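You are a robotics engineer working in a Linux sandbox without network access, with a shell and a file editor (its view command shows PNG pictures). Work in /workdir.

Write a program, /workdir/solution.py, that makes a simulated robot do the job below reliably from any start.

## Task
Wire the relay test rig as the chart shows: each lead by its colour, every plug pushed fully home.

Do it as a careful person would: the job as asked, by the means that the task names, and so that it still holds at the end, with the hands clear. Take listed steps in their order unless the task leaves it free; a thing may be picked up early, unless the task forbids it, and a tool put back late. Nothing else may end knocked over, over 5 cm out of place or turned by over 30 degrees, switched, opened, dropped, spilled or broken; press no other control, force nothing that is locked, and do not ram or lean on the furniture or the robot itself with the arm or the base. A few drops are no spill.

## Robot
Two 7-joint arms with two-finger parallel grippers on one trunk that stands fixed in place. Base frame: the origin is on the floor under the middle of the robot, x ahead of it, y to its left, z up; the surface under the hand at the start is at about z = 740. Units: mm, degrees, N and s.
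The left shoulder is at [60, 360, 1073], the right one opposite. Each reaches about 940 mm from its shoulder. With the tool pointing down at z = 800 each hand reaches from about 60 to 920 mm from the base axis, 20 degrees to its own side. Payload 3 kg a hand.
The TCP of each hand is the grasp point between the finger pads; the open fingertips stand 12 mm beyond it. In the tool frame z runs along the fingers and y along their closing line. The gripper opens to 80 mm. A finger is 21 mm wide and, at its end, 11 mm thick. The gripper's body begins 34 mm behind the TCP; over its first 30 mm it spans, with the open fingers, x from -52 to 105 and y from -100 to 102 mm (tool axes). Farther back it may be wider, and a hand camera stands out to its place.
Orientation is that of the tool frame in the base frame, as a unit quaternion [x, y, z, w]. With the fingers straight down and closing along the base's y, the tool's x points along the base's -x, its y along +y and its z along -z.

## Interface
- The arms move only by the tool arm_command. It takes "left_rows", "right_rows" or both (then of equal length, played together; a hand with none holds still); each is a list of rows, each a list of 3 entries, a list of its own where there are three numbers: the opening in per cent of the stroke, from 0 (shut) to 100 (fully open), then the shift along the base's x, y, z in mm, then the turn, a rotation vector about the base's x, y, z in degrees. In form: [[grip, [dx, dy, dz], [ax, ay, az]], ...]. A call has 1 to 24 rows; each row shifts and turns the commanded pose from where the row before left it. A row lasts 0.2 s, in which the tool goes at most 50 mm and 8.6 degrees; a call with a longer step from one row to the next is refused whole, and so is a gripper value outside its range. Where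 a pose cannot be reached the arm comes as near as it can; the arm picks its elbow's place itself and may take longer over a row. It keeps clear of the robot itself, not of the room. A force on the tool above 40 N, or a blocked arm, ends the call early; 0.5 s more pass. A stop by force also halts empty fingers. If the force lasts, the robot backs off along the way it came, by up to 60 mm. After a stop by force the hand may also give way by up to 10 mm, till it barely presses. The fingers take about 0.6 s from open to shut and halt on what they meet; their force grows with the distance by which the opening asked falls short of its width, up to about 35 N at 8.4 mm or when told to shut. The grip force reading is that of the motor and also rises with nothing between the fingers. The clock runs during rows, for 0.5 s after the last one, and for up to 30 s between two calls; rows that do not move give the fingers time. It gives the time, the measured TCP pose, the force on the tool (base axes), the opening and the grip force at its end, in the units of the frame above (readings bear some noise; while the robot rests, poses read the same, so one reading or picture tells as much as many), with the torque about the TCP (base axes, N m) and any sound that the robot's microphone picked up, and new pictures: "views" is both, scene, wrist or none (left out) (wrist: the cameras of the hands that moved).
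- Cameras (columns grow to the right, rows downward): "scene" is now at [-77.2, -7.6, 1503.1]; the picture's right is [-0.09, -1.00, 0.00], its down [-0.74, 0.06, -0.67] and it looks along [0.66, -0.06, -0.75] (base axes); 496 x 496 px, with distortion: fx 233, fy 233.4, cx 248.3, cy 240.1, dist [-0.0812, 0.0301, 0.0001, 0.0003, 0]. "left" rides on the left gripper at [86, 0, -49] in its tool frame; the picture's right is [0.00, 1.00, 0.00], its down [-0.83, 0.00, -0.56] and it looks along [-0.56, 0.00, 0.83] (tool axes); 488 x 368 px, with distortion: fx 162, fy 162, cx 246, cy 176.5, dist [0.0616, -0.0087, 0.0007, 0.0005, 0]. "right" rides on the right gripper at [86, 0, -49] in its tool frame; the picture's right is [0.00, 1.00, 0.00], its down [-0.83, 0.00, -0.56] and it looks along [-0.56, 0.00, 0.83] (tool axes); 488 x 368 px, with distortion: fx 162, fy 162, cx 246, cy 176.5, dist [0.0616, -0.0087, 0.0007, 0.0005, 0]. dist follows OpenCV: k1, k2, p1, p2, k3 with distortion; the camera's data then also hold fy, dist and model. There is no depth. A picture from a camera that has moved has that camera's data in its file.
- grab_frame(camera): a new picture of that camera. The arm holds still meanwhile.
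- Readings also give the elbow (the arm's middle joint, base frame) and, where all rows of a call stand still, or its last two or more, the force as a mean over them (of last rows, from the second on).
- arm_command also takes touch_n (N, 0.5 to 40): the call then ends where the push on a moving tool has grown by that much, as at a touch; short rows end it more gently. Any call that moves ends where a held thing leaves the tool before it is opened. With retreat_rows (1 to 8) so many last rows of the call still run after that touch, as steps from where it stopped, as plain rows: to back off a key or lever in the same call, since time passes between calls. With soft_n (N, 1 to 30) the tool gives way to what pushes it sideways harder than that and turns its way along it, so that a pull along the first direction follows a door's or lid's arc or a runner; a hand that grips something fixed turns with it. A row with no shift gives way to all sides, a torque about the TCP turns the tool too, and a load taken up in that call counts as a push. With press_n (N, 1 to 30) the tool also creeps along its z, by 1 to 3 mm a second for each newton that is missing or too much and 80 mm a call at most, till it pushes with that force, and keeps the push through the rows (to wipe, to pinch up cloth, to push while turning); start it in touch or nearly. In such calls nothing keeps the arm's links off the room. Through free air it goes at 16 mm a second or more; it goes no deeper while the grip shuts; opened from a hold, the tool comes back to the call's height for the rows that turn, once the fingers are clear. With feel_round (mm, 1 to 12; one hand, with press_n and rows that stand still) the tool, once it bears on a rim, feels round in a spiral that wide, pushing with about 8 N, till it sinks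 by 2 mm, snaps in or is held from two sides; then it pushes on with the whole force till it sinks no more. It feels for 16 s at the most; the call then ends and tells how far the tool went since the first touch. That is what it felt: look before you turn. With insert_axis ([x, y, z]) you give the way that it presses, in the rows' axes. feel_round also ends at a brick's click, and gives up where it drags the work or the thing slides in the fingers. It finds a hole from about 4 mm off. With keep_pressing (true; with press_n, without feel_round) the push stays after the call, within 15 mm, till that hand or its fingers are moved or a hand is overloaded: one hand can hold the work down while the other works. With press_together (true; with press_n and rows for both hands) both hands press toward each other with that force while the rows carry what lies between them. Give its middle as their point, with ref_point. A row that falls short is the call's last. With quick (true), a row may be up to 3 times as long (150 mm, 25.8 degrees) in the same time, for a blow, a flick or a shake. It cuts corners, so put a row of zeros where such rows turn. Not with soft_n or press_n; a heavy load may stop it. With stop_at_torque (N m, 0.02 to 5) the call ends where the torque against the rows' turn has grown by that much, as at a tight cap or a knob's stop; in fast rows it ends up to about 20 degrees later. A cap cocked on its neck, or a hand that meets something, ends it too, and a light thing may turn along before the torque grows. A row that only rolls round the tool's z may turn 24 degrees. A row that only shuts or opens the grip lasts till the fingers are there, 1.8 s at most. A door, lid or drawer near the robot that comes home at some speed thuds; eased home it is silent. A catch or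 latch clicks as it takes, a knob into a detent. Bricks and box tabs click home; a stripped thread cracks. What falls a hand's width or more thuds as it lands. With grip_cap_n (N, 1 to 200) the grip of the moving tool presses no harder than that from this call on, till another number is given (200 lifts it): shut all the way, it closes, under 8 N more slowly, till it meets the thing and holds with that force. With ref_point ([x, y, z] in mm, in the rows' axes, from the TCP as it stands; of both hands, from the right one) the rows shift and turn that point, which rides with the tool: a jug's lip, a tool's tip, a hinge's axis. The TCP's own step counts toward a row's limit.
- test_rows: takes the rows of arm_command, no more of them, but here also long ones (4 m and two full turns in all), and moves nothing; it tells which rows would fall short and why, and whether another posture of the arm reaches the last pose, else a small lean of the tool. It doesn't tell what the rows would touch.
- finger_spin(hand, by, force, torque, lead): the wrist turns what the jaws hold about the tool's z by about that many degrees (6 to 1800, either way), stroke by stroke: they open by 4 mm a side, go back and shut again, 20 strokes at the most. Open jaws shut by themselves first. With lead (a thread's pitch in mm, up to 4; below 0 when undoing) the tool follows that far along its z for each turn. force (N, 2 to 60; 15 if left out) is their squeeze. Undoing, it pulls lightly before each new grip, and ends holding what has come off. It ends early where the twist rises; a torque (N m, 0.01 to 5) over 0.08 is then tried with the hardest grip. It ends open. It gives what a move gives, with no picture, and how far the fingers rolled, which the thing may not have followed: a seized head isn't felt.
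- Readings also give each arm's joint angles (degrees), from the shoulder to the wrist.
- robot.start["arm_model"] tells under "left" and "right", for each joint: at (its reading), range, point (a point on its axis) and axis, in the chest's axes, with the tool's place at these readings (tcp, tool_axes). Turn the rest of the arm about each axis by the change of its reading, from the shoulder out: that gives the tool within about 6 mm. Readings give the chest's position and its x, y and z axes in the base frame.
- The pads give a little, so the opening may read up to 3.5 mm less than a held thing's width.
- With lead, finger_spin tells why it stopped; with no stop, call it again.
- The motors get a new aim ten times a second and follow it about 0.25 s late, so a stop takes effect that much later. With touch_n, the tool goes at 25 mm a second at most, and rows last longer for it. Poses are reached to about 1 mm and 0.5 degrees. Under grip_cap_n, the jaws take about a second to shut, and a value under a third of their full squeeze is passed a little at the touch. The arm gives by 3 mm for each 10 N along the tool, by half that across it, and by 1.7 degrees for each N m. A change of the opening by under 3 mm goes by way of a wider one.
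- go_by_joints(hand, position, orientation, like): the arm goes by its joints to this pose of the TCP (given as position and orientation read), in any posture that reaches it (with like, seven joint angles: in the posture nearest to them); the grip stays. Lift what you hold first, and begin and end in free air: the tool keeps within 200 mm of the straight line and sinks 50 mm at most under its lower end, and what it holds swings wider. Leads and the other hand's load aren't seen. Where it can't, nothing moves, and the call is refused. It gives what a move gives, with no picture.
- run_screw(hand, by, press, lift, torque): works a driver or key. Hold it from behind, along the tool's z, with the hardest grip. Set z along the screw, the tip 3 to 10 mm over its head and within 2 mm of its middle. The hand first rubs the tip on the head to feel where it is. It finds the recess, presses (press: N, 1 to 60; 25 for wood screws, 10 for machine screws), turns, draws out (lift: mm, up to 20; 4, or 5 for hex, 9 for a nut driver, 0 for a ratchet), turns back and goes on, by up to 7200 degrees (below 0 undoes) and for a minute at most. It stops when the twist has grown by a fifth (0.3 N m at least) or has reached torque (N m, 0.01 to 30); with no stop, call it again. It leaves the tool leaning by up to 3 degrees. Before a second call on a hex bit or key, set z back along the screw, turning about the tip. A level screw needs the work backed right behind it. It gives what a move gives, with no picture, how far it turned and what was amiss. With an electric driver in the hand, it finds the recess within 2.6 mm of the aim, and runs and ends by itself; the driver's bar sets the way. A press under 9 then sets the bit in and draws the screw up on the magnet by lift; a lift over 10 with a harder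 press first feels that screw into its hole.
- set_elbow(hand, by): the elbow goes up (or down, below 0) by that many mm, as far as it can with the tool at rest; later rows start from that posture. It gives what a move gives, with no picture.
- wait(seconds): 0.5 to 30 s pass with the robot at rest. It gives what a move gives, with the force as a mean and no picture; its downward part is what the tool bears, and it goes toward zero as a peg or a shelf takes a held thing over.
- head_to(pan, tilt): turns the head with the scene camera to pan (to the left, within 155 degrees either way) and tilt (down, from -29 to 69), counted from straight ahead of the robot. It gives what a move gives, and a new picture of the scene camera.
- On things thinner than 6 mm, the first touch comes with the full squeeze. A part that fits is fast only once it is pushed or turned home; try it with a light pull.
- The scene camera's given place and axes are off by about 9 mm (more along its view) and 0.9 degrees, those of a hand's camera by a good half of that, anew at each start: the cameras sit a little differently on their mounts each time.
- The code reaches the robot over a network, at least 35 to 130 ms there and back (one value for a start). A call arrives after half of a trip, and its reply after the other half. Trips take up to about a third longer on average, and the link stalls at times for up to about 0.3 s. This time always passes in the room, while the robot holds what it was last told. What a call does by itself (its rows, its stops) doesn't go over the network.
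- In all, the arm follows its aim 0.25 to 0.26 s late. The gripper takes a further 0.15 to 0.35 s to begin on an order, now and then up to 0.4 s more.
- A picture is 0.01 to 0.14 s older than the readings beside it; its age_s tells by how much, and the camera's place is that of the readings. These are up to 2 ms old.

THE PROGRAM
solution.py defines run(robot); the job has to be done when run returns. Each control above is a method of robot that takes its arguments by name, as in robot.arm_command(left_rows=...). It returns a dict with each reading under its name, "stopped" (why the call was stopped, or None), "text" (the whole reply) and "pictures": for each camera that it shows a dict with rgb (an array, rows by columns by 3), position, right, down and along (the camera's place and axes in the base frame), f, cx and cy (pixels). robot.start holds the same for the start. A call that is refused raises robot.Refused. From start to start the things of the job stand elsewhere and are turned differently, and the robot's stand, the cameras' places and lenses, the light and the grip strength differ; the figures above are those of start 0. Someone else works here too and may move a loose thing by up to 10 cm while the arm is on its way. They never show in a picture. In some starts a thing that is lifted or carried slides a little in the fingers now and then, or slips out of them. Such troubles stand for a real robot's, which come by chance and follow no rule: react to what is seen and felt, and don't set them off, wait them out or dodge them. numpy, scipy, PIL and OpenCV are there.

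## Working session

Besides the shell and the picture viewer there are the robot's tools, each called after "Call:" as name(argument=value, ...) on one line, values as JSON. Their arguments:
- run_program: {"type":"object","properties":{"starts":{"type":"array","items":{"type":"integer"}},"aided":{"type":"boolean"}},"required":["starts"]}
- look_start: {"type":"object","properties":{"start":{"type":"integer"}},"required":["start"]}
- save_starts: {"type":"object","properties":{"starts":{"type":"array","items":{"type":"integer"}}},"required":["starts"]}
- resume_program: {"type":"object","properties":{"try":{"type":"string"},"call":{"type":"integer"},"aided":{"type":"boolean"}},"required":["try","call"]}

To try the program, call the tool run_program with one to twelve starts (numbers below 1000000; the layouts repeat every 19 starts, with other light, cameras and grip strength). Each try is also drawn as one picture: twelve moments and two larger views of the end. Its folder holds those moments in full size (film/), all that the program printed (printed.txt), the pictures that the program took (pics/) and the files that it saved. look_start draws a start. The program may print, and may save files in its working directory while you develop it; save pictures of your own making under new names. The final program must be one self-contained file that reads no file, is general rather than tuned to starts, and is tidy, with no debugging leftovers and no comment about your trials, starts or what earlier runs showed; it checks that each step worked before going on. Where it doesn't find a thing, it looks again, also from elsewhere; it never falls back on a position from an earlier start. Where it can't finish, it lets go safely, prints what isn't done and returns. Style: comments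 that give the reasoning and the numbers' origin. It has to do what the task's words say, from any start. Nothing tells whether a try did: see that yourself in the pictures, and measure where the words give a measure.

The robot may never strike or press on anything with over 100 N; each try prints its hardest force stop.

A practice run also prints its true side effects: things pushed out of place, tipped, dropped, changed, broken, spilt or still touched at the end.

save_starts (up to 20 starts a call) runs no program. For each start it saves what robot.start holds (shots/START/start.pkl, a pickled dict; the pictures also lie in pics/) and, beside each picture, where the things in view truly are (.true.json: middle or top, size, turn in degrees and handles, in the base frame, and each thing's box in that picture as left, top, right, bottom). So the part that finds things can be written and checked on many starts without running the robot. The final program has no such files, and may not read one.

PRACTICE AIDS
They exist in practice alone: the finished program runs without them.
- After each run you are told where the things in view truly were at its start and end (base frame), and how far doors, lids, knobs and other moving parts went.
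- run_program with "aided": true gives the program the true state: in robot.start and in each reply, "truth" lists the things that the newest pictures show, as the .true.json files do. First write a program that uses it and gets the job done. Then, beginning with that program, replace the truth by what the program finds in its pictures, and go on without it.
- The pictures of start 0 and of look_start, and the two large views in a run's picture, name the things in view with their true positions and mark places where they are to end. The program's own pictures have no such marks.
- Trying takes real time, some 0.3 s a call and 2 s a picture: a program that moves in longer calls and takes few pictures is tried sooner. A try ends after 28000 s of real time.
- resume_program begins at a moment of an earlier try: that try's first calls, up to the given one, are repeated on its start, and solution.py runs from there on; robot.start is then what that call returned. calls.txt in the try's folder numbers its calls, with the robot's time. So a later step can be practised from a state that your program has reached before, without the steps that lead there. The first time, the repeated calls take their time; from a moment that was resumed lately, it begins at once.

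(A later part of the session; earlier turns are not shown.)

```bash
cd /workdir && cat src/g_job.py
```

```text
# ---------------------------------------------------------------------------
# Grips
# ---------------------------------------------------------------------------
GRIP_Z = TABLE + 16.7       # TCP height at which the leaning fingertips just miss the table
DROP = GRIP_Z - TABLE - PLUG_RADIUS - 0.5      # so far under the TCP a held plug's axis runs
CARRY_Z = TABLE + 95.0      # the fingers pass over the plugs that are in their sockets
STAND_OFF = 105.0           # from this far before its panel the camera sees a socket well
SHOULDER = 29.0             # from the TCP to the shoulder, with the pads at the body's rear end
# Ways to hold a plug: its heading less the hand's, then the opening, where on the
# body the TCP goes, and the widths that tell of a good hold. Only the first one
# can plug in. The palm is 200 mm wide, so a plug that lies along a panel is taken
# from corner to corner instead, pin and lead passing beside the fingertips, and is
# laid down again where there is room.
HOLDS = {0: (22.0, BODY / 2 - SHOULDER, (11.3, 15.0)), 180: (22.0, 0.0, (10.5, 18.0)),
         **{turn: (54.0, -2.0, (24.0, 42.0)) for turn in (70, -70, 110, -110)}}
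# Lean and roll of the hand at a socket, the plainest first. Where the next instrument
# stands forward, leaning keeps the palm back and rolling lifts its end over that lid.
STANCES = [(LEAN, 0.0), (50.0, 0.0)] + [(50.0, side * roll) for roll in (10, 15, 20, 25, 30) for side in (1, -1)]
Socket = namedtuple('Socket', 'box number')
Stance = namedtuple('Stance', 'lean roll room')
# errand is 'spread' (drag the lead to its own side), 'fetch' (lay the plug where
# it can be taken in line) or 'plug'.
Grip = namedtuple('Grip', 'plug arm turn pose socket errand cost')


def grip_pose(middle, heading, turn, lean=LEAN):
    return Pose(at_height(middle + HOLDS[turn][1] * along(heading), GRIP_Z), heading - turn, lean)


def socket_pose(socket, distance, rise, lean=LEAN, roll=0.0):
    """The hand facing a socket, its TCP so far before the panel and over the socket's axis."""
    heading = socket.box.heading
    point = socket.box.sockets()[socket.number] - distance * along(heading) + rise * rolled_up(heading, roll)
    return Pose(point, heading, lean, roll)


def stance_at(socket, walls, lean=None, shoulder=SHOULDER):
    """The plainest stance that leaves 5 mm of room with the plug home, else the roomiest."""
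    tried = []
    for angles in STANCES if lean is None else [(lean, roll) for _, roll in STANCES]:
        pose = socket_pose(socket, shoulder, DROP, *angles)
        tried.append(Stance(*angles, min(clearance(walls, pose, 20.0), headroom(pose, 20.0))))
        if tried[-1].room >= 5:
            break
    return max(tried, key=lambda stance: stance.room)


def clutter(bench, colour, middles, headings, turn):
    """How badly other leads are in the way of a hold: about 1 for a lead under a fingertip."""
    opening, offset, _ = HOLDS[turn]
    headings = np.asarray(headings, float)
    tcp = middles + offset * along(headings)
    finger = patch(np.linspace(-9, 9, 7), np.linspace(7, opening / 2 + 13, 8))
    body = patch(np.linspace(-24, 30, 19), (-8, 0, 8))
    under = [bench.others(colour, placed(finger * (1, side), tcp, headings - turn)).mean(-1) for side in (1, -1)]
    return 6 * (under[0] + under[1]) + 8 * bench.others(colour, placed(body, middles, headings)).mean(-1)


def held_shoulder(view, colour, drop):
    """How far the shoulder of a plug held in line stands before the TCP; None if
    no plug shows there. drop is its depth under the TCP."""
    heading = np.degrees(np.arctan2(view.axes[0, 1], -view.axes[1, 1]))
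    ahead = np.arange(14, 46, 0.5)
    filled = plug_profile(view, colour, view.tcp - drop * UP, heading, ahead)[:, 13:28].mean(1) > 0.7
    if not filled[4:10].all() or filled.all():
        return None
    return ahead[4 + np.argmin(filled[4:])]


def standing_out(view, socket, colour):
    """By how many mm a plug in a socket is short of home, from where its body
    narrows to the lead (6 mm wide in the picture); None if there is no such plug."""
    away = np.arange(20, 58, 0.5)
    share = plug_profile(view, colour, socket.box.sockets()[socket.number], socket.box.heading + 180, away)
    width = cv2.morphologyEx(0.5 * share.sum(1), cv2.MORPH_CLOSE, np.ones((15, 1), np.uint8)).ravel()
    body = np.median(width[:16])
    return away[np.argmin(width > (body + 6) / 2)] - BODY if body > 9.5 else None


# ---------------------------------------------------------------------------
# The job
# ---------------------------------------------------------------------------
class Job:
    def __init__(self, robot):
        self.robot = robot
        self.arms = [Arm(robot, side) for side in ('left', 'right')]
        self.boxes, self.wiring, self.bench = [], None, None
        self.lanes = {}         # colour: where the outer plug goes of a lead that is still to be spread
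        self.setbacks = []      # grips that came to nothing
        self.active = None

    def use(self, arm):
        """The arms share the space before the panels, so they take turns."""
        for other in self.arms:
            if other is not arm:
                other.park()
        self.active = arm

    def look_from(self, arm, *poses):
        """A picture from the first of the poses that the arm gets to, or None."""
        self.use(arm)
        for pose in poses:
            if arm.travel(pose):
                return arm.look()
        return None

    # -- Finding things ------------------------------------------------------
    def find_jig(self):
        front = rough_jig(View(self.robot.start, 'scene', np.zeros(6)))
        for arm in self.arms:
            arm.park()
        for pan, tilt in ((0, 48), (0, 38), (20, 48), (-20, 48)):
            if front is None:
                front = rough_jig(View(self.robot.head_to(pan=pan, tilt=tilt), 'scene', np.zeros(6)))
        return front

    def find_instruments(self, front, back):
        """Sights the sockets with both hands from three sides each, which also
        tells how the cameras sit. back moves the lookouts away from the panels."""
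        views = []
        for arm in reversed(self.arms):
            for dx, dy, heading in ((-130, 260, 75), (-160, 130, 80), (-160, -10, 60), (-130, 20, -20)):
                point = at_height(front + (dx - back, dy * arm.sign), HIGH + 10 + abs(back))
                views.append(self.look_from(arm, Pose(point, heading * arm.sign)))
        views = [view for view in views if view]
        boxes = []
        # The supply stands about 240 mm to the left of the jig, the meter as far to its right.
        for name, dy in (('jig', 0), ('supply', 240), ('meter', -240)):
            near = boxes[0].pose[:2] + (0, dy) if boxes else front
            pose, evidence = find_row(views, name, near, np.array([80.0, 70.0]) + abs(back), np.arange(-35, 36, 2.5), slack=2)
            say(name, pose, evidence)
            if np.sort(evidence)[1] < 0.5:
                return False
            boxes.append(Instrument(name, pose))
        for _ in range(2):
            sightings = [s for view in views for box in boxes for s in sight_sockets(view, box)]
            if {s[1] for s in sightings} != set(boxes):
                return False
            misses = adjust(sightings, boxes, {arm.side: arm.mount for arm in self.arms})
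        say('survey', len(misses), 'median %.2f max %.2f' % (np.median(misses), misses.max()), [b.pose for b in boxes], [a.mount for a in self.arms])
        if np.percentile(misses, 80) > 1.0:      # something was moved meanwhile
            return False
        self.boxes, self.bench = boxes, Bench(boxes)
        for view in views:
            view.mask_fingers()
            self.bench.update(view)
        return True

    def read_wiring(self):
        jig = self.boxes[0]
        for arm, dx, dy, z in ((0, -20, 30, 340), (0, -70, 60, 320), (1, -20, -30, 340), (1, -90, -60, 360)):
            view = self.look_from(self.arms[arm], Pose(at_height(jig.pose[:2] + (dx, dy), TABLE + z), 0.0, 80.0))
            chart = view and read_chart(view, jig)
            if chart:
                named = {box.name: box for box in self.boxes}
                self.wiring = {colour: [Socket(named[name], k) for name, k in ends] for colour, ends in chart.items()}
                say(chart)
                return True
        return False

    def overview(self, arm, shift=(0, 0, 0)):
        """Looks over the arm's half of the bench."""
        point = at_height(self.bench.middle + (-175, 150 * arm.sign), HIGH + 50) + np.multiply(shift, (1, arm.sign, 1))
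        view = self.look_from(arm, *(Pose(point, heading * arm.sign, 32.0) for heading in (25, 60, 90)))
        if view:
            self.bench.update(view)

    def resight(self, view, socket):
        """Brings an instrument's pose up to date; False if this socket didn't show."""
        sightings = sight_sockets(view, socket.box)
        if socket.number not in [s[2] for s in sightings]:
            return False
        before = socket.box.pose.copy()
        misses = adjust(sightings, [socket.box], {})
        say('  resight', socket.box.name, len(sightings), socket.box.pose - before, misses)
        return True

    # -- Choosing ------------------------------------------------------------
    def empty(self, *colours):
        return [socket for colour in colours or COLOURS for socket in self.wiring[colour]
                if socket.number not in socket.box.filled]

    def side(self, colour):
        """1 for a lead that belongs left of the jig's middle, else -1."""
        middle = np.mean([socket.box.sockets()[socket.number][1] for socket in self.wiring[colour]])
        return 1 if middle > self.boxes[0].pose[1] else -1

    def plan_lanes(self):
        """The leads lie side by side across the whole bench, and a finished one would
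        cover plugs of the others. So each is first dragged to its own side, till its
        inner plug has passed the middle, and they keep their order from the panels."""
        for side in (1, -1):
            group = [c for c in COLOURS if self.side(c) == side and self.bench.plugs[c]]
            group.sort(key=lambda c: np.mean([plug.middle[0] for plug in self.bench.plugs[c]]))
            for n, colour in enumerate(group):
                self.lanes[colour] = np.array([self.bench.middle[0] - 220 + 45 * n, self.bench.middle[1] + 500 * side, GRIP_Z])

    def socket_for(self, plug):
        """A lead's left end goes to its left socket, so that it needn't be turned round."""
        twins = [p for p in self.bench.plugs[plug.colour] if p is not plug]
        left = plug.middle[1] > twins[0].middle[1] if twins else plug.heading > 0
        return self.empty(plug.colour)[0 if left else -1]

    def must_wait(self, socket):
        """Whether a plug here would be in the way of the rolled hand at another empty socket."""
        now, then = obstacles(self.boxes), obstacles(self.boxes, [socket])
        return any(stance_at(other, then).room < min(stance_at(other, now).room - 0.5, 3.0)
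                   for other in self.empty() if other.box is socket.box and other != socket)

    def can_plug(self, arm, socket):
        pose = socket_pose(socket, SHOULDER, 0.0)
        return arm.strain(pose.point, pose.heading) < np.inf

    def grip(self, plug, arm, turn, walls):
        """This hold on a plug with what speaks against it, or None if it can't be done."""
        socket = self.socket_for(plug)
        errand, lean = 'fetch', LEAN
        if plug.colour in self.lanes and socket.box is not self.boxes[0]:
            errand = 'spread'
        elif turn == 0 and self.can_plug(arm, socket):
            errand, lean = 'plug', stance_at(socket, walls).lean
        pose = grip_pose(plug.middle, plug.heading, turn, lean)
        pose = pose._replace(heading=wrap(pose.heading - 20 * arm.sign) + 20 * arm.sign)
        strain = float(arm.strain(pose.point, pose.heading))
        room = clearance(walls, pose, HOLDS[turn][0])
        if strain == np.inf or room < 3:
            return None
        cost = strain + float(clutter(self.bench, plug.colour, plug.middle, plug.heading, turn)) + max(10 - room, 0) / 10
        cost += 0.1 * (arm is not self.active) + max(-arm.sign * plug.middle[1] - 50, 0) / 200
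        cost += 1.2 * (errand == 'fetch') + 0.3 * (turn % 180 != 0)
        if errand == 'spread':
            cost += min(float(arm.strain(self.lanes[plug.colour], pose.heading)), 1.0) / 2
        for old in self.setbacks:
            if old.plug.colour == plug.colour and np.linalg.norm(old.plug.middle - plug.middle) < 20:
                cost += 1.5 if (old.arm, old.turn) == (arm, turn) else 0.5
        return Grip(plug, arm, turn, pose, socket, errand, cost)

    def choose(self):
        """The next grip. After the spreading come the jig's ends, then the outer ones;
        among them first the plugs near the panels, to which the others would bar the way."""
        walls, ranked = obstacles(self.boxes), []
        for plug in sum(self.bench.plugs.values(), []):
            grips = [g for arm in self.arms for turn in HOLDS if (g := self.grip(plug, arm, turn, walls))]
            if not grips:
                continue
            best = min(grips, key=lambda g: g.cost)
            rank = best.cost + 2 * (plug.fit < 0.92)
            if best.errand != 'spread':
                rank += 4 if best.socket.box is self.boxes[0] else 7
                rank += min(min(box.distance(plug.middle) for box in self.boxes), 200) / 100
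                rank += 5 * self.must_wait(best.socket) if best.errand == 'plug' else -1.2
            ranked.append((rank, best))
        say('  ranked', [(g.plug.colour[:3], round(g.plug.middle[1]), g.arm.side[0], g.turn, g.errand[0], round(g.cost, 1), round(float(r), 1)) for r, g in sorted(ranked, key=lambda r: r[0])])
        return min(ranked, key=lambda r: r[0])[1] if ranked else None

    def route(self, start, end):
        """Poses from one spot to another with a plug in the hand: low, so that the
        lead stays on the table, but over the instruments where they are in the way."""
        walls = obstacles(self.boxes)
        end = end._replace(heading=start.heading + wrap(end.heading - start.heading))
        a, b = lifted(start, CARRY_Z), lifted(end, CARRY_Z)
        between = (Pose(*(p + t * (q - p) for p, q in zip(a, b))) for t in np.linspace(0.05, 0.95, 19))
        need = min(12.0, clearance(walls, a, 40.0), clearance(walls, b, 40.0))
        if all(clearance(walls, pose, 40.0) >= need for pose in between):
            return [a, b, end]
        return [lifted(start, HIGH), lifted(end, HIGH), end]

    def free_spot(self, grip):
        """The way to a free spot from which the plug can be taken in line, even once the other sockets are full."""
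        plug, bench = grip.plug, self.bench
        walls = obstacles(self.boxes, [socket for socket in self.empty() if socket != grip.socket])
        # The bench ends 260 mm before the panels and 600 mm to each side.
        x, y, heading = (a.ravel() for a in np.meshgrid(np.arange(-220, -50, 11.0), np.arange(-500, 501, 12.5),
                                                        np.arange(-135, 136, 15.0)))
        spots = np.c_[x + bench.middle[0], y + bench.middle[1], np.full(len(x), GRIP_Z)]
        moved, turned = np.linalg.norm(spots - plug.middle, axis=1), wrap(heading - plug.heading)
        cost = (turned / 65) ** 2      # the stiff lead swings a plug back that is turned much
        if grip.errand == 'spread':
            cost += np.linalg.norm(spots - self.lanes[plug.colour], axis=1) / 50
        else:
            target = grip.socket.box.sockets()[grip.socket.number]
            cost += moved / 250 + np.linalg.norm(spots - target, axis=1) / 500 + np.abs(heading) / 300
            cost[moved + np.abs(turned) < 45] = np.inf
        cost += grip.arm.strain(spots, grip.pose.heading + turned)
        able = [arm for arm in self.arms if self.can_plug(arm, grip.socket)] or self.arms
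        cost += 2 * np.min([arm.strain(spots, heading) for arm in able], 0)
        for socket in self.wiring[plug.colour]:
            if socket.number in socket.box.filled:
                cost[np.linalg.norm(spots - socket_pose(socket, BODY + BOOT, 0.0).point, axis=1) > CABLE - 30] = np.inf
        for old in self.setbacks:
            cost += 0.5 * (np.linalg.norm(spots - old.plug.middle, axis=1) < 30)
        keep = np.flatnonzero(cost < np.inf)
        for turn, weight in ((0, 3.0), (grip.turn, 1.0)):
            cost[keep] += weight * clutter(bench, plug.colour, spots[keep], heading[keep], turn)
        refused = []
        for n in keep[np.argsort(cost[keep])]:
            pose = grip_pose(spots[n], heading[n], grip.turn, grip.pose.lean)
            if (any(np.linalg.norm(spots[n] - spots[m]) + abs(heading[n] - heading[m]) < 40 for m in refused)
                    or any(clearance(walls, grip_pose(spots[n], heading[n] + swing, 0), HOLDS[0][0]) < 12
                           for swing in (0, -turned[n] / 3))
                    or clearance(walls, pose, HOLDS[grip.turn][0]) < 8):
                continue
            way = self.route(grip.pose, pose)
            if not grip.arm.test(grip.pose, *way):
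                say('  spot', spots[n], heading[n], 'cost %.1f' % cost[n])
                return way
            refused.append(n)
            if len(refused) == 12:
                break
        return None

    # -- Handling ------------------------------------------------------------
    def sight_plug(self, grip, radius):
        """The same grip on the plug as a new picture shows it; None if it is gone or worse off."""
        shown = [p for p in self.bench.update(grip.arm.look(), radius)
                 if p.colour == grip.plug.colour and np.linalg.norm(p.middle - grip.plug.middle) < 40
                 and abs(wrap(p.heading - grip.plug.heading)) < 40]
        new = self.grip(shown[0], grip.arm, grip.turn, obstacles(self.boxes)) if shown else None
        say('  sighted', [(p.middle, round(p.heading), round(p.fit, 2)) for p in shown], new and round(new.cost, 2))
        if not new or new.cost > grip.cost + 1:
            return None
        return new._replace(pose=new.pose._replace(heading=grip.pose.heading + wrap(new.pose.heading - grip.pose.heading)))

    def approach(self, grip):
        """Brings the open fingers just over a plug, looking twice on the way in case it was moved."""
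        arm = grip.arm
        self.use(arm)
        arm.opening = HOLDS[grip.turn][0]
        hover = grip.pose._replace(point=at_height(grip.pose.point - 20 * along(grip.pose.heading), HIGH))
        grip = arm.travel(hover) and self.sight_plug(grip, 450.0)
        if not grip or arm.test(lifted(grip.pose, HIGH), grip.pose):
            return None
        if not arm.move(lifted(grip.pose, HIGH), lifted(grip.pose, GRIP_Z + 35), mm=35, rest=1):
            return None
        return self.sight_plug(grip, 130.0)

    def take(self, grip):
        """Grips the plug and lifts it. Returns how far its axis runs under the TCP, or None."""
        arm, (opening, _, (narrow, wide)) = grip.arm, HOLDS[grip.turn]
        over = lifted(grip.pose, GRIP_Z + 14)
        if not arm.move(over, mm=12, rest=1):
            return None
        arm.settle(over)
        arm.move(arm.aim._replace(point=arm.aim.point - 14 * UP), mm=4, rest=1, touch_n=3.5)
        short = arm.read('position')[2] - GRIP_Z
        say('  down', arm.read('position') - grip.pose.point, arm.read('force'))
        if short > 6:      # on top of a plug
            return None
        arm.set_grip(0.0)
        say('  shut', arm.read('grip_width'), arm.read('finger_force'), arm.read('force'), arm.read('position') - grip.pose.point)
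        if narrow < arm.read('grip_width') < wide:
            self.bench.plugs[grip.plug.colour] = [p for p in self.bench.plugs[grip.plug.colour] if p is not grip.plug]
            if arm.move(lifted(arm.aim, GRIP_Z + 30), mm=12) and narrow < arm.read('grip_width') < wide:
                return DROP + short
            self.set_down(arm, opening)
        else:
            arm.set_grip(opening)
        return None

    def set_down(self, arm, opening):
        """Lowers the hand till it or its load touches, and opens it."""
        if arm.read('grip_width') > 2:
            if arm.aim.point[2] > GRIP_Z + 25:
                arm.move(lifted(arm.aim, GRIP_Z + 25), mm=20)
            arm.move(lifted(arm.aim, GRIP_Z + 0.5), mm=5, touch_n=3.5)
        arm.set_grip(opening)

    def plug_in(self, grip, drop):
        """From before the socket: finds the hole and pushes the plug home. True once it is in."""
        arm, socket, colour, lean = grip.arm, grip.socket, grip.plug.colour, grip.pose.lean
        # The picture doesn't tell how the plug tips in the fingers, so a miss is tried again higher and lower.
        for rise in (drop, drop + 4.5, drop - 4.5):
            view = arm.look()
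            shoulder = held_shoulder(view, colour, drop)
            say('  held', shoulder, arm.read('grip_width'), TRUTH(arm, colour))
            if not shoulder or not SHOULDER - 8 < shoulder < SHOULDER + 5 or not self.resight(view, socket):
                return False
            stance, way = stance_at(socket, obstacles(self.boxes), lean, shoulder), along(socket.box.heading)
            say('  stance', stance)
            if stance.room < 0 and shoulder < SHOULDER - 2:      # it has slid, and the palm needs that length
                return False

            def pose(depth):
                return socket_pose(socket, shoulder + PIN - depth, rise, lean, stance.roll)

            def depth():
                return (arm.read('position') - pose(0).point) @ way

            arm.heard, found = '', False
            clear = socket_pose(socket, STAND_OFF - 10, rise + 20, lean, stance.roll)
            if arm.follow(clear, pose(-20), pose(-5), mm=18, rest=1):
                arm.settle(pose(-5))
                say('  before', arm.read('position') - pose(-5).point, arm.read('force'), TRUTH(arm, colour), socket.box.sockets()[socket.number])
                arm.move(arm.aim._replace(point=arm.aim.point + 10 * way), mm=1.5, touch_n=3.0)
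                say('  touch %.1f' % depth(), arm.read('position') - pose(depth()).point)
                arm.press(way, 10.0, 5, feel_round=5.0)
                say('  felt %.1f' % depth(), arm.read('position') - pose(depth()).point, arm.heard)
                found = depth() > 4
                if found and self.push_home(arm, socket, depth):
                    return True
                arm.move(arm.aim._replace(point=arm.aim.point - (depth() + 12) * way), mm=6)
            arm.move(clear, socket_pose(socket, STAND_OFF, CARRY_Z - SOCKET_Z, lean), mm=20, rest=1)
            if found:
                break
        return False

    def push_home(self, arm, socket, depth):
        """The spring pin takes about 8 N and the lightest instrument slides at 15, so a
        plug that binds is rocked in instead of pushed harder. It snaps as it gets home."""
        way = along(socket.box.heading)
        arm.press(way, 10.0, 8)
        for degrees in (2.0, 3.5, 5.0, 5.0, 5.0, 5.0, 5.0):
            say('  pushed %.1f' % depth(), arm.read('force'), arm.read('torque') * 10, arm.heard)
            if 'snap' in arm.heard:
                break
            arm.wiggle(way, 10.0, socket.box.sockets()[socket.number] + 4 * way, degrees)
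        return 'snap' in arm.heard or depth() > PIN - 2

    def leave(self, arm, socket):
        """Lets go of a plug in its socket and draws the fingers off it, up and back."""
        arm.set_grip(20.0)
        way = along(socket.box.heading)
        off = arm.aim._replace(point=arm.aim.point - 14 * way + 16 * rolled_up(arm.aim.heading, arm.aim.roll))
        arm.move(off, off._replace(point=at_height(off.point - 20 * way, HIGH - 25)), mm=14)

    def inspect(self, arm, socket):
        """Looks down on a socket and those beside it: {socket: mm short of home}.
        A plug that isn't there counts as loose again."""
        view = self.look_from(arm, socket_pose(socket, 70.0, HIGH - SOCKET_Z))
        short, box = {}, socket.box
        for k, colour in list(box.filled.items()) if view else ():
            if abs(k - socket.number) <= 1:
                out = standing_out(view, Socket(box, k), colour)
                say('  seat', colour, box.name, k, out)
                if out is None:
                    del box.filled[k]
                else:
                    short[Socket(box, k)] = out
        return short

    def reseat(self, arm, socket, short):
        """Takes hold of a plug that stands out of its socket and pushes it again."""
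        stance = stance_at(socket, obstacles(self.boxes))
        over, pose = (socket_pose(socket, SHOULDER + short + back, DROP + up, stance.lean, stance.roll)
                      for back, up in ((14, 25), (0, 0)))
        arm.opening, arm.heard = 20.0, ''
        if arm.follow(lifted(over, HIGH), over, mm=20) and arm.move(pose, mm=5, touch_n=5.0):
            arm.set_grip(0.0)
            self.push_home(arm, socket, lambda: PIN - short + (arm.read('position') - pose.point) @ along(pose.heading))
        self.leave(arm, socket)

    def check(self, arm, socket):
        """True if the plug is home, if need be after pushing it twice more."""
        for attempt in range(3):
            short = self.inspect(arm, socket).get(socket)
            if short is None or short < 2.5:
                return short is not None
            if attempt < 2:
                self.reseat(arm, socket, short)
        return False

    def handle(self, grip):
        """One errand with one plug. False if it came to nothing."""
        say('%.0f' % grip.arm.reply['time'], 'GRIP', grip.errand, grip.plug.colour, grip.plug.middle, round(grip.plug.heading), grip.arm.side, grip.turn, grip.socket.box.name, grip.socket.number)
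        arm, opening = grip.arm, HOLDS[grip.turn][0]
        grip = self.approach(grip)
        if not grip:
            return False
        socket, colour, lean = grip.socket, grip.plug.colour, grip.pose.lean
        if grip.errand == 'plug':
            way = self.route(grip.pose, socket_pose(socket, STAND_OFF, CARRY_Z - SOCKET_Z, lean))
            roll = stance_at(socket, obstacles(self.boxes), lean).roll
            if arm.test(grip.pose, *way, socket_pose(socket, SHOULDER - 4, DROP, lean, roll)):
                grip = grip._replace(errand='fetch')
        if grip.errand != 'plug':
            way = self.free_spot(grip)
        drop = way and self.take(grip)
        if not drop:
            return False
        carried = arm.move(*way[:-1], mm=32, rest=1)
        if carried:
            self.lanes.pop(colour, None)
        if carried and grip.errand == 'plug':
            if arm.move(way[-1]) and self.plug_in(grip, drop):
                socket.box.filled[socket.number] = colour
                self.leave(arm, socket)
                home = self.check(arm, socket)
                say('  IN', home, TRUTH(arm, colour))
                return home
            here = grip.plug._replace(middle=arm.aim.point, heading=arm.aim.heading)
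            way = self.free_spot(grip._replace(plug=here, pose=arm.aim, errand='fetch'))
            if way:
                arm.move(*way[:-1], mm=32)
        self.set_down(arm, opening)
        return carried and grip.errand != 'plug'

    def unseated(self):
        """Goes over all the plugs once more, since later leads may have pulled at them."""
        sockets = [Socket(box, k) for box in self.boxes for k in sorted(box.filled)]
        bad = []
        for socket in sorted(sockets, key=lambda s: s.box.sockets()[s.number][1]):
            arm = self.arms[0 if socket.box.sockets()[socket.number][1] > 0 else 1]
            if socket.number in socket.box.filled and not self.check(arm, socket):
                bad.append(socket)
        return [socket for socket in bad if socket.number in socket.box.filled]

    def wire(self):
        """Works till all sockets are full or no way is left; returns the plugs that aren't home."""
        searches = 0
        for _ in range(60):
            if not self.empty():
                unseated = self.unseated()
                if not self.empty():
                    return unseated
            grip = self.choose()
            if grip:
                if not self.handle(grip):
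                    say('  SETBACK')
                    self.setbacks.append(grip)
                if grip.arm.move(lifted(grip.arm.aim, HIGH), mm=30, rest=1):
                    self.bench.update(grip.arm.look())
                self.overview(grip.arm)
            elif searches < 4:
                say('SEARCH')
                for arm in self.arms:
                    self.overview(arm, ((0, 200, 0), (-40, 0, 0), (60, -130, -30), (-70, 100, -30))[searches])
                searches += 1
            else:
                break
        return self.unseated()

    def run(self):
        """Does the job; returns what is left undone."""
        front = self.find_jig()
        if front is None or not any(self.find_instruments(front, back) for back in (0, 30, -20)):
            return ['the instruments were not found']
        if not self.read_wiring():
            return ['the chart could not be read']
        self.plan_lanes()
        unseated = self.wire()
        return [f'{colour} plug not home in {socket.box.name} {socket.box.terminals[socket.number][0]}'
                for colour in COLOURS for socket in self.wiring[colour] if socket in self.empty() + unseated]


def run(robot):
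    job = Job(robot)
    undone = job.run()
    for arm in job.arms:
        arm.park()
    print('Not done: ' + '; '.join(undone) if undone else 'The rig is wired as the chart shows.')
```

```bash
cd /workdir && cat src/e_arm.py src/f_hand.py; cat dev/build.sh dev/sum.sh dev/top.py dev/ctx.py dev/t10.py dev/pic.py
```

```text
# ---------------------------------------------------------------------------
# The arms
# ---------------------------------------------------------------------------
LEAN = 44.0             # below 38 the camera meets the lids, above 54 the palm the table
HIGH = TABLE + 150.0    # with the TCP here the whole hand passes over the instruments
Pose = namedtuple('Pose', 'point heading lean roll', defaults=(LEAN, 0.0))
# Joint angles with the elbow swung outward by about 55 degrees. With it straight
# up, joint 5 reaches its end when the fingers point at the panels.
ELBOW_OUT = [-85.0, 57.0, 90.0, 143.0, -105.0, 80.0, -60.0]


def lifted(pose, z):
    return pose._replace(point=at_height(pose.point, z))


class Arm:
    """One arm. It keeps the commanded pose itself, since rows count from that
    and the measured one lags it by a millimetre or two."""

    def __init__(self, robot, side):
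        self.robot, self.side = robot, side
        self.sign = 1 if side == 'left' else -1
        self.mount = np.zeros(6)
        self.reply, self.heard = robot.start, ''
        self.opening = self.read('grip_width')
        self.aim = Pose(None, 180.0 * self.sign, 0.0)
        self.resync()
        self.home = Pose(np.array([540.0, 560.0 * self.sign, TABLE + 340]), 60.0 * self.sign)

    def read(self, name):
        return np.array(self.reply[f'{self.side}_{name}'], float)

    def resync(self):
        """After a stop, the commanded pose is where the tool is."""
        self.axes = Rotation.from_quat(self.read('orientation')).as_matrix()
        x, y, z = self.axes.T
        heading = np.degrees(np.arctan2(y[0], -y[1]))
        self.aim = Pose(self.read('position'), self.aim.heading + wrap(heading - self.aim.heading),
                        np.degrees(np.arctan2(x[2], -z[2])), -np.degrees(np.arcsin(y[2])))

    def _rows(self, poses, mm, degrees):
        rows, last, point, axes = [], self.aim, self.aim.point, self.axes
        for pose in poses:
            turn = np.linalg.norm(np.subtract(pose[1:], last[1:]))
            count = int(np.ceil(max(np.linalg.norm(pose.point - last.point) / mm, turn / degrees, 1)))
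            for t in np.arange(1, count + 1) / count:
                p, *angles = (a + t * (b - a) for a, b in zip(last, pose))
                new = tool_axes(*angles)
                twist = Rotation.from_matrix(new @ axes.T).as_rotvec(degrees=True)
                parts = int(np.ceil(max(np.linalg.norm(twist), 1) / (1.07 * degrees)))
                rows += [self._row((p - point) / parts, twist / parts)] * parts
                point, axes = p, new
            last = pose
        return rows

    def _row(self, shift=np.zeros(3), twist=np.zeros(3)):
        return [float(np.clip(self.opening / 0.8, 0, 100)), shift.tolist(), twist.tolist()]

    def _command(self, rows, **options):
        """Runs rows; False if they were cut short."""
        self.reply = self.robot.arm_command(**{self.side + '_rows': rows}, **options)
        self.heard += self.reply.get('heard', '')
        whole = not self.reply['stopped'] and 'out of reach' not in self.reply['text']
        if not whole:
            self.resync()
        return whole

    def test(self, *poses):
        """What test_rows says against this way; empty if it is in reach."""
        rows = self._rows(poses, 1000.0, 90.0)
        text = self.robot.test_rows(**{self.side + '_rows': rows})['text']
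        return '' if 'every row' in text else text

    def move(self, *poses, mm=45.0, rest=0, **options):
        """Goes through the poses, then stands for rest rows. False if cut short."""
        rows = self._rows(poses, mm, 8.0) + [self._row()] * rest
        for n in range(0, len(rows), 24):
            if not self._command(rows[n:n + 24], **options):
                return False
        if poses:
            self.aim = poses[-1]
            self.axes = tool_axes(*self.aim[1:])
        return True

    def settle(self, pose):
        """Takes out what the joints' friction leaves of the way to a pose."""
        for _ in range(3):
            miss = pose.point - self.read('position')
            if np.abs(miss).max() < 0.7 or not self.move(self.aim._replace(point=self.aim.point + miss), rest=1):
                break

    def press(self, way, force, rest, **options):
        """Pushes along a way with a force, for so many rows."""
        self.move(rest=rest, press_n=force, insert_axis=way.tolist(), **options)
        self.resync()

    def wiggle(self, way, force, pivot, degrees):
        """Pushes along a way while the hand nods once round a pivot, half as far sideways."""
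        turn, side = np.linspace(0, 2 * np.pi, 11)[:, None], -self.axes[:, 1]
        ring = degrees * (np.cos(turn) * side + 0.5 * np.sin(turn) * np.cross(way, side))
        twists = np.diff(np.pad(ring, ((1, 2), (0, 0))), axis=0)
        self._command([self._row(twist=twist) for twist in twists], press_n=force, insert_axis=way.tolist(),
                      ref_point=(pivot - self.read('position')).tolist())
        self.resync()

    def set_grip(self, opening):
        self.opening = opening
        return self.move(rest=2)

    def strain(self, points, headings):
        """0 well within reach of the leaning hand, rising toward the limits,
        infinite beyond them. It is only for choosing: test_rows has the last word."""
        t = np.radians(LEAN)
        wrist = points - 230 * (along(headings) * np.sin(t) - UP * np.cos(t)) - (60, 360 * self.sign, 1073)
        stretch = (np.linalg.norm(wrist, axis=-1) - 745) / 55           # the arm is straight at 810
        turn = self.sign * wrap(headings - np.degrees(np.arctan2(wrist[..., 1], wrist[..., 0])))
        folded = np.clip((320 - np.linalg.norm(wrist[..., :2], axis=-1)) / 80, 0, None) * (np.abs(turn) < 55)
        twisted = np.clip((-45 - turn) / 30, 0, 1) + np.clip((turn - 150) / 30, 0, 1)     # joint 7 nears its end
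        return np.where(stretch > 1, np.inf, np.maximum(stretch, 0) + folded + twisted)

    def look(self):
        """A picture from the hand, which must be at rest."""
        self.move(rest=1, views='wrist')
        return View(self.reply, self.side, self.mount)

    def jump(self, pose):
        """Goes by the joints, into the posture with the elbow out."""
        axes = tool_axes(*pose[1:])
        try:
            self.reply = self.robot.go_by_joints(
                hand=self.side, position=pose.point.tolist(),
                orientation=Rotation.from_matrix(axes).as_quat().tolist(), like=ELBOW_OUT)
        except self.robot.Refused:
            return False
        self.aim, self.axes = pose, axes
        if self.reply['stopped']:
            self.resync()
        return not self.reply['stopped']

    def follow(self, *poses, **options):
        """Moves only if the whole way is in reach."""
        return not self.test(*poses) and self.move(*poses, **options)

    def travel(self, pose, rest=1):
        """Takes the empty hand over the instruments to a pose; False if there is no way.

        Long rows let the elbow drift inward, so long ways go by the joints. On
        those the tool may sink by 50 mm and swing, hence the extra height."""
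        start, end = lifted(self.aim, max(self.aim.point[2], HIGH)), lifted(pose, max(pose.point[2], HIGH))
        near = np.linalg.norm(pose.point - self.aim.point) < 260 and self.read('joint angles')[1] > 35
        if near and self.follow(start, end, pose, rest=rest):
            return True
        if 'no clear posture' in self.test(pose):
            return False
        if self.aim.point[2] < HIGH + 70 and not self.follow(lifted(self.aim, HIGH + 80)):
            self.move(start)
        # Close to the shoulder the arm can only get there with the fingers turned outward.
        for outward in (0, 35, 70):
            above = lifted(pose, max(pose.point[2], HIGH + 80))._replace(heading=pose.heading + outward * self.sign)
            if self.jump(above) and (np.allclose(above.point, pose.point) and not outward
                                     or self.follow(end, pose, rest=rest)):
                return True
        return self.follow(lifted(self.aim, max(self.aim.point[2], HIGH)), end, pose, rest=rest)

    def park(self):
        """Out to its own side, clear of the other arm and of the head's view."""
        if np.linalg.norm(self.aim.point - self.home.point) > 10:
            if abs(self.aim.heading) > 130:
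                self.follow(lifted(self.aim, max(self.aim.point[2], HIGH)), self.home._replace(heading=100.0 * self.sign))
            if not self.travel(self.home) or self.read('joint angles')[1] < 35:
                self.jump(self.home)

# ---------------------------------------------------------------------------
# Room for the hand
# ---------------------------------------------------------------------------
def hand_parts(opening):
    """The hand as boxes in the tool frame: x from, to, half width, z from, to."""
    return np.array([(-11, 11, opening / 2 + 12, -12, 12),      # fingertips
                     (-12, 12, opening / 2 + 22, -19, -12),     # shanks
                     (-13, 13, opening / 2 + 29, -26, -19), (-13, 13, opening / 2 + 35, -34, -26),
                     (-32, 32, 104, -130, -34),                 # palm
                     (-52, 0, 18, -90, -45),                    # plug on the palm's back
                     (0, 86, 18, -80, -34), (0, 97, 18, -80, -46), (0, 106, 18, -80, -59),   # camera
                     (-70, 70, 70, -320, -130)], float)         # wrist


def obstacles(boxes, more=()):
    """Points on the instruments' fronts and sides and on the plugs in them, and in
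    more sockets. A plug counts as reaching down to the table, as the hand comes from above."""
    points = []
    for box in boxes:
        half = box.width / 2
        outline = np.concatenate([patch([0], np.linspace(-half, half, int(half / 3))),
                                  patch(np.arange(6, box.depth, 12), (-half, half))])
        walls = [(placed(outline, box.pose, box.heading), box.height)]
        for k, socket in enumerate(box.sockets()):
            if k in box.filled or (box, k) in more:
                outline = patch(-np.linspace(6, BODY + BOOT + 6, 7), (-7, 7))
                walls.append((placed(outline, socket, box.heading), SOCKET_Z - TABLE + 7))
        for xy, height in walls:
            points += [np.c_[xy, np.full(len(xy), TABLE + z)] for z in np.arange(height, 5, -5.0)]
    return np.concatenate(points)


def headroom(pose, opening):
    """Height of the hand's lowest corner over the table."""
    x0, x1, half, z0, z1 = hand_parts(opening).T
    x, y, z = tool_axes(*pose[1:])[2]
    return pose.point[2] - TABLE + (np.minimum(x0 * x, x1 * x) - half * abs(y) + np.minimum(z0 * z, z1 * z)).min()


def clearance(points, pose, opening):
    """Least distance (mm, below 0 inside) from the hand at a pose to the points."""
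    local = (points - pose.point) @ tool_axes(*pose[1:])
    local = local[(np.abs(local[:, :2]) < 140).all(1) & (local[:, 2] < 45) & (local[:, 2] > -350)]
    if not len(local):
        return 30.0
    x, y, z = local.T[:, :, None]
    x0, x1, half, z0, z1 = hand_parts(opening).T
    out = np.stack([np.maximum(x0 - x, x - x1), np.abs(y) - half, np.maximum(z0 - z, z - z1)])
    return min((np.sqrt((np.maximum(out, 0) ** 2).sum(0)) + np.minimum(out.max(0), 0)).min(), 30.0)
#!/bin/bash
cd /workdir
if [ "$1" = final ]; then cat src/*.py | grep -v '^ *say(' > solution.py; else cat src/*.py dev/rec.py $1 > solution.py; fi
python3 -m py_compile solution.py && wc -l solution.py
#!/bin/bash
# short story of a run
grep -E 'GRIP|SETBACK|SEARCH|  IN|spot|!|heard|Traceback|Error' $1/q.txt | grep -v 'heard pop' | sed -E "s/\('true'.*//; s/ +/ /g; s/ 746\. ?//; s/ 756\.7//; s/arm_command stopped in row//; s/\(the readings.*//" | cut -c1-${2:-110} | awk '{ if ($0 ~ /GRIP|SEARCH/) printf "\n%s", $0; else {sub(/^\[[0-9]+\]/,""); printf " |%s", $0} } END {print ""}'
# top.py run n1 n2 ... : hand pictures rectified onto the table
from ctx import *
run=sys.argv[1]; log,boxes,view=context(run); m=np.mean([b.pose[:2] for b in boxes],0); ims=[]
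ns=[int(a) for a in sys.argv[2:]]
if not ns or ns[0]<0:
    q=open(f'/workdir/runs/{run}/q.txt').read(); R=[int(a) for a in re.findall(r'\[(\d+)\]   ranked',q)]
    ns=R[-ns[0]-1:-ns[1] if len(ns)>1 else None] if ns else R
for n in ns:
    x,y=np.meshgrid(m[0]+np.arange(60,-340,-2.),m[1]+np.arange(620,-620,-2.),indexing='ij'); P=np.stack([x,y,np.full_like(x,744)],-1)
    im=np.zeros(x.shape+(3,)); 
    for r in [r for r in log if r['call'][0]<=n and r.get('pictures')][-2:]:
        v=view(r['call'][0]); rgb,seen=v.sample(P); e=v.pose()[0]; seen&=np.linalg.norm(P-e,axis=-1)<2.3*(e[2]-744); im[seen]=rgb[seen]
    im=np.ascontiguousarray(np.clip(im,0,255).astype(np.uint8)); cv2.putText(im,str(n),(3,12),0,0.45,(255,0,0),1); ims.append(im)
save('a.png',ims,3,1)
# offline context of a run: boxes and mounts from q.txt, views by my call number
from off import *
from pic import load
import re
g=loadsrc(); g['say']=print; g['TRUTH']=lambda *a:''; globals().update({k:v for k,v in g.items() if k!='run'})
np.set_printoptions(precision=2,suppress=True,linewidth=200,legacy='1.25')
def context(run):
    log=load(run); q=open(glob.glob(f'/workdir/runs/{run}{"" if "start" in run else "*"}/q.txt')[0]).read()
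    l=[l for l in q.split('\n') if ' survey ' in l][-1]; A=[np.array(eval(a)) for a in re.findall(r'array\((\[.*?\])\)',l)]
    boxes=[Instrument(n,p) for n,p in zip(('jig','supply','meter'),A)]; M={'left':A[3],'right':A[4],'scene':np.zeros(6)}
    def view(n):
        r=[r for r in log if r['call'][0]>=n and r.get('pictures')][0]; c=list(r['pictures'])[0]; v=View(r,c,M[c]); v.reply=r; return v
    return log,boxes,view
C={'green':(0,200,0),'black':(255,255,255),'red':(255,0,0),'yellow':(255,220,0),'blue':(60,90,255)}
def paint(sc,plugs=()):
    im=sum(sc.shares[c][...,None]*np.array(C[c]) for c in COLOURS)+(~sc.seen)[...,None]*50.
    im=np.ascontiguousarray(np.clip(im,0,255).astype(np.uint8))
    for p in plugs:
        q=(placed(np.array([[-17,-9],[-17,9],[17,9],[35,0],[17,-9.]]),p.middle,p.heading)-sc.low)[:,::-1]
        cv2.polylines(im,[(q*8).round().astype(np.int32)],True,(255,0,255),1,cv2.LINE_AA,3)
    return im[::-1,::-1]
from ctx import *
import time
class FakeRobot:
    def __init__(s,st): s.start=st
    def test_rows(s,**k): return {'text':'every row'}
def mkjob(run):
    log,boxes,view=context(run); job=Job(FakeRobot(log[0])); job.boxes=boxes; job.bench=Bench(boxes); named={b.name:b for b in boxes}
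    job.wiring={c:[Socket(named[n],k) for n,k in e] for c,e in {'green': [('supply', 0), ('jig', 0)], 'black': [('supply', 1), ('jig', 2)], 'red': [('supply', 2), ('jig', 1)], 'yellow': [('jig', 4), ('meter', 2)], 'blue': [('jig', 5), ('meter', 1)]}.items()}
    return job,log,view
if __name__=='__main__':
  for d in sorted(glob.glob('/workdir/runs/01[78]_*')):
    run=d.split('/')[-1]; job,log,view=mkjob(run+'/'[:0] if False else run.replace('start1','start1') ) if False else mkjob(run)
    print(run,' '.join('%s%d:%d/%d/%.0f%s'%(s.box.name[0],s.number,*stance_at(s,obstacles(job.boxes)),'W'*job.must_wait(s)) for s in job.empty() if stance_at(s,obstacles(job.boxes)).lean>44 or job.must_wait(s)))
# pic.py run scale cols [crop] n1 n2 ... : pictures at (or first after) my call numbers
import sys,pickle,glob,numpy as np,cv2
from off import save
def load(run): return pickle.load(open(glob.glob(f'/workdir/runs/{run}{"" if "start" in run else "*"}/log.pkl')[0],'rb'))
if __name__=='__main__':
    log=load(sys.argv[1]); sc=float(sys.argv[2]); cols=int(sys.argv[3]); a=sys.argv[4:]; crop=a[0]=='crop'; a=a[crop:]; ims=[]
    for n in a:
        r=[r for r in log if r['call'][0]>=int(n) and r.get('pictures')][0]
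        for c,p in r['pictures'].items():
            im=np.array(p['rgb']); im=im[140:340,150:340] if crop else im; im=np.ascontiguousarray(im)
            cv2.putText(im,'%d %s'%(r['call'][0],c[0]),(3,12),0,0.45,(255,0,0),1); ims.append(im)
    save('a.png',ims,cols,sc)
```

```bash
cd /workdir && cat src/b_rig.py src/c_chart.py; ls dev runs | head -150
```

```text
# ---------------------------------------------------------------------------
# The instruments and their sockets
# ---------------------------------------------------------------------------
class Instrument:
    """pose is x, y of the front panel's middle and the heading into the panel."""

    def __init__(self, name, pose):
        self.name, self.pose = name, np.array(pose, float)
        self.width, self.depth, self.height, self.pitch, self.terminals = INSTRUMENTS[name]
        self.filled = {}     # terminal number: colour of the plug in it

    @property
    def heading(self):
        return self.pose[2]

    def sockets(self, pose=None):
        x, y, heading = self.pose if pose is None else pose
        count = len(self.terminals)
        left = ((count - 1) / 2 - np.arange(count)) * self.pitch
        return np.array([x, y, SOCKET_Z]) + left[:, None] * along(heading + 90)

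    def local(self, points):
        """Points as (into the panel, to the left, above the table)."""
        axes = np.stack([along(self.heading), along(self.heading + 90), UP], 1)
        return (points - at_height(self.pose, TABLE)) @ axes

    def distance(self, points):
        c = self.local(points)
        out = np.stack([np.abs(c[..., 0] - self.depth / 2) - self.depth / 2,
                        np.abs(c[..., 1]) - self.width / 2, c[..., 2] - self.height], -1)
        return np.linalg.norm(np.maximum(out, 0), axis=-1) + np.minimum(out.max(-1), 0)

    def hides(self, eye, points, spare=0.0):
        """Whether the case, grown by spare, lies between the eye and the points."""
        a = self.local(eye)
        d = self.local(points) - a
        d[np.abs(d) < 1e-6] = 1e-6
        t0 = (np.array([-spare, -self.width / 2 - spare, -50]) - a) / d
        t1 = (np.array([self.depth + spare, self.width / 2 + spare, self.height + spare]) - a) / d
        enter, leave = np.minimum(t0, t1).max(-1), np.maximum(t0, t1).min(-1)
        return (enter < leave) & (enter < 1) & (leave > 0)


def rough_jig(view):
    """Middle of the jig's front panel to about 25 mm, from the head camera:
    the green circuit board on the pale blue lid. None if there is none."""
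    step, lid = 4.0, TABLE + INSTRUMENTS['jig'][2]
    x, y = np.meshgrid(np.arange(350, 1150, step), np.arange(-600, 600, step), indexing='ij')
    rgb, seen = view.sample(np.stack([x, y, np.full_like(x, lid)], -1))
    middle = seen & (x < 870) & (np.abs(y) < 400)
    if not middle.any():
        return None
    r, g, b = np.moveaxis(rgb / np.median(rgb[middle], 0), -1, 0)
    green = np.clip((g - np.maximum(r, b)) / 0.12, 0, 1) * seen
    blue = np.clip((b - r) / 0.15, 0, 1) * (b > g) * seen
    score = cv2.blur(green, (25, 19)) * cv2.blur(blue, (61, 39))     # board 100 x 76, lid 244 x 156
    best = np.unravel_index(score.argmax(), score.shape)
    if score[best] < 0.04:
        return None
    return np.array([x[best] - INSTRUMENTS['jig'][1] / 2, y[best]])


def disc_evidence(view, centres, heading):
    """How much each point looks like the middle of a socket's disc (-0.5 to 1,
    0 where unseen), per disc colour. Every disc is darker than the panel round
    it in red or in green, all the way round; lettering isn't."""
    turn = np.arange(8) * np.pi / 4
    ring = np.cos(turn)[:, None] * along(heading + 90) + np.sin(turn)[:, None] * UP
    rgb, seen = view.sample(centres[..., None, :] + np.concatenate([0.6 * DISC * ring, 1.35 * DISC * ring]))
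    level = np.log(rgb[..., :2].min(-1))
    rise = np.sort(level[..., 8:] - level[..., :8], -1)
    score = np.clip((rise[..., 0] + rise[..., 1]) / 0.3, -0.5, 1)
    r, g, b = np.moveaxis(np.log(rgb[..., :8, :].mean(-2) / rgb[..., 8:, :].mean(-2)), -1, 0)
    fits = {'green': g - r > 0.25, 'red': r - g > 0.35}
    plain = ~fits['green'] & ~fits['red']
    fits.update(black=plain & (g < -0.55), grey=plain & (g > -0.75))
    return {colour: np.where(fit, score, np.minimum(score, 0)) * seen.all(-1) for colour, fit in fits.items()}


def find_row(views, name, near, reach, headings, slack=0):
    """Best pose of an instrument's row of sockets within reach (x, y) of near,
    with each disc's evidence. slack (grid steps) lets the views disagree."""
    step, row = 2.0, Instrument(name, (0, 0, 0))
    rim = np.max([np.abs(row.sockets((0, 0, h))[0, :2]) for h in headings], 0) + 2 * step
    xs, ys = (np.arange(-r, r + step, step) + c for c, r in zip(near, reach + rim))
    grid = np.stack(np.meshgrid(xs, ys, [SOCKET_Z], indexing='ij'), -1)[:, :, 0]
    maps = {}
    for view in views:
        for colour, score in disc_evidence(view, grid, float(np.mean(headings))).items():
            score = cv2.dilate(score.astype(np.float32), np.ones((2 * slack + 1,) * 2, np.uint8))
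            maps[colour] = maps.get(colour, 0) + score
    i, j = (rim / step).astype(int)
    best = None
    for heading in headings:
        offsets = (row.sockets((0, 0, heading))[:, :2] / step).round().astype(int)
        parts = np.array([maps[colour][i + di:len(xs) - i + di, j + dj:len(ys) - j + dj]
                          for (di, dj), (_, colour) in zip(offsets, row.terminals)])
        total = cv2.blur(np.minimum(parts, 1 + 0.3 * parts).sum(0), (3, 3))
        a, b = np.unravel_index(total.argmax(), total.shape)
        if best is None or total[a, b] > best[0]:
            best = total[a, b], np.array([xs[i + a], ys[j + b], heading]), parts[:, a, b]
    return best[1:]


def sight_sockets(view, box, reach=14.0):
    """[(view, box, terminal number, pixel)] for the discs that show whole."""
    eye = view.pose()[0]
    pose, evidence = find_row([view], box.name, box.pose[:2], reach, box.heading + np.array([-3.0, 0.0, 3.0]))
    across, up = np.meshgrid(*[np.arange(-16, 16.1, 0.5)] * 2)
    left, found = along(pose[2] + 90), []
    for k, centre in enumerate(box.sockets(pose)):
        sight = centre - eye
        if k in box.filled or evidence[k] < 0.5 or sight @ along(pose[2]) < 0.3 * np.linalg.norm(sight):
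            continue
        for _ in range(3):
            rgb, seen = view.sample(centre + across[..., None] * left + up[..., None] * UP)
            level, radius = rgb[..., :2].min(-1), np.hypot(across, up)
            panel = np.median(level[(radius > DISC + 2) & (radius < DISC + 4.5)])
            disc = np.median(level[(radius > 5) & (radius < DISC - 2)])
            share = np.clip(((panel - level) / max(panel - disc, 1.0) - 0.25) * 2, 0, 1)
            share[radius < 5] = 1.0     # the metal collar and the hole
            share[radius > DISC + 3] = 0.0
            shift = np.array([(share * across).sum(), (share * up).sum()]) / share.sum()
            centre = centre + shift[0] * left + shift[1] * UP
        area = share.sum() * 0.25 / (np.pi * DISC ** 2)
        if seen[radius < DISC + 3].all() and 0.75 < area < 1.3 and np.hypot(*shift) < 0.5:
            found.append((view, box, k, view.project(centre[None])[0]))
    return found


def adjust(sightings, boxes, mounts):
    """Fit the instruments' poses and the hand cameras' mounts to the sighted
    discs, in place. A mount is known to about 4 mm (8 along the view) and 0.6
    degrees, a disc's middle to 0.3 pixels. Returns each sighting's miss in pixels."""
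    start = np.concatenate([box.pose for box in boxes] + list(mounts.values()))
    count = 3 * len(boxes)
    spread = np.concatenate([np.tile([30.0, 30.0, 10.0], len(boxes)), np.tile([4.0, 4.0, 8.0, 0.6, 0.6, 0.6], len(mounts))])
    prior = np.concatenate([start[:count], np.zeros(6 * len(mounts))])
    groups = {}
    for n, (view, box, k, pixel) in enumerate(sightings):
        groups.setdefault((view, box), []).append(n)
    number = np.array([s[2] for s in sightings])
    pixels = np.array([s[3] for s in sightings])

    def misses(values):
        pose = dict(zip(boxes, values[:count].reshape(-1, 3)))
        mount = dict(zip(mounts, values[count:].reshape(-1, 6)))
        out = np.zeros((len(sightings), 2))
        for (view, box), ns in groups.items():
            out[ns] = view.project(box.sockets(pose[box])[number[ns]], mount.get(view.camera)) - pixels[ns]
        return out

    fit = start
    for loss in ('soft_l1', 'cauchy'):
        fit = least_squares(lambda v: np.concatenate([misses(v).ravel() / 0.3, (v - prior) / spread]),
                            fit, loss=loss, f_scale=2.5, x_scale=spread).x
    for box, pose in zip(boxes, fit[:count].reshape(-1, 3)):
        box.pose = pose
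    for mount, values in zip(mounts.values(), fit[count:].reshape(-1, 6)):
        mount[:] = values
    return np.linalg.norm(misses(fit), axis=1)

# ---------------------------------------------------------------------------
# The chart
# ---------------------------------------------------------------------------
def read_chart(view, jig):
    """{colour: its two (instrument, terminal number)}, or None if unreadable.

    The chart draws all twelve terminals in one row: a dot in the lead's colour
    where one goes, a ring where none does. A reading counts only if the twelve
    marks are evenly spread and show each colour exactly twice."""
    step = 1.5
    # Seen on an upright plane about where the chart stands, the row is straight.
    z, y = np.meshgrid(np.arange(1350, 850, -step), jig.pose[1] + np.arange(400, -400, -step), indexing='ij')
    rgb, seen = view.sample(np.stack([np.full_like(y, jig.pose[0] + 260), y, z], -1))
    paper = cv2.blur(cv2.dilate(cv2.blur(rgb, (5, 5)), np.ones((21, 21), np.uint8)), (21, 21))
    ratio = rgb / paper
    ink = cv2.GaussianBlur(np.clip(1 - ratio.min(-1), 0, 1) * seen, (0, 0), 3.0)
    shares = colour_shares(cv2.blur(ratio, (3, 3)))
    peaks = np.argwhere((ink >= cv2.dilate(ink, np.ones((5, 5), np.uint8))) & (ink > 0.15))
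    if len(peaks) < 12:
        return None
    table = np.array([shares[c][tuple(peaks.T)] for c in COLOURS])
    kind = np.where(table.max(0) > 0.6, table.argmax(0), len(COLOURS))
    strength = ink[tuple(peaks.T)]
    terminals = [(name, k) for name, spec in INSTRUMENTS.items() for k in range(len(spec[-1]))]
    # The gap between two instruments is a fifth wider than that inside one.
    slots = np.cumsum([1.2 if k == 0 else 1.0 for _, k in terminals])
    slots = (slots - slots[0]) / (slots[-1] - slots[0])
    span = peaks[None] - peaks[:, None]
    wide = (span[..., 1] * step > 240) & (span[..., 1] * step < 480) & (np.abs(span[..., 0]) < 0.15 * span[..., 1])
    first, last = np.nonzero(wide)
    miss, nearest = cKDTree(peaks).query(peaks[first, None] + slots[:, None] * span[first, last, None])
    counts = (kind[nearest][..., None] == np.arange(len(COLOURS))).sum(1)
    valid = (miss.max(1) < 0.033 * span[first, last, 1]) & (counts == 2).all(1)
    if not valid.any():
        return None
    row = kind[nearest[np.where(valid, strength[nearest].sum(1) - 0.03 * miss.sum(1), -np.inf).argmax()]]
    return {colour: [terminals[n] for n in np.flatnonzero(row == c)] for c, colour in enumerate(COLOURS)}
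dev:
build.sh
cam.py
ctx.py
e1.py
e10.py
e11.py
e12.py
e13.py
e2.py
e3.py
e4.py
e5.py
e6.py
e7.py
e8.py
e9.py
explib.py
k2.py
k3.py
kin.py
lay.py
mont.py
off.py
pic.py
rec.py
sum.sh
t1.py
t10.py
t2.py
t3.py
t4.py
t5.py
t6.py
t7.py
t8.py
t9.py
top.py

runs:
002_start1
003_start0
004_start0
005_start0
006_start0
007_start0
007_start1
007_start13
007_start14
007_start15
007_start17
007_start18
007_start4
007_start7
007_start9
008_start0
009_start0
010_start16
011_start9
012_start10
012_start13
012_start14
012_start15
012_start18
012_start8
013_start6
014_start0
015_start0
016_start0
016_start11
016_start16
016_start6
017_start1
017_start10
017_start12
017_start13
017_start14
017_start2
017_start3
017_start4
017_start5
017_start7
017_start8
017_start9
018_start15
018_start16
018_start17
018_start18
019_start0
020_start0
020_start14
020_start18
020_start2
020_start6
020_start7
```

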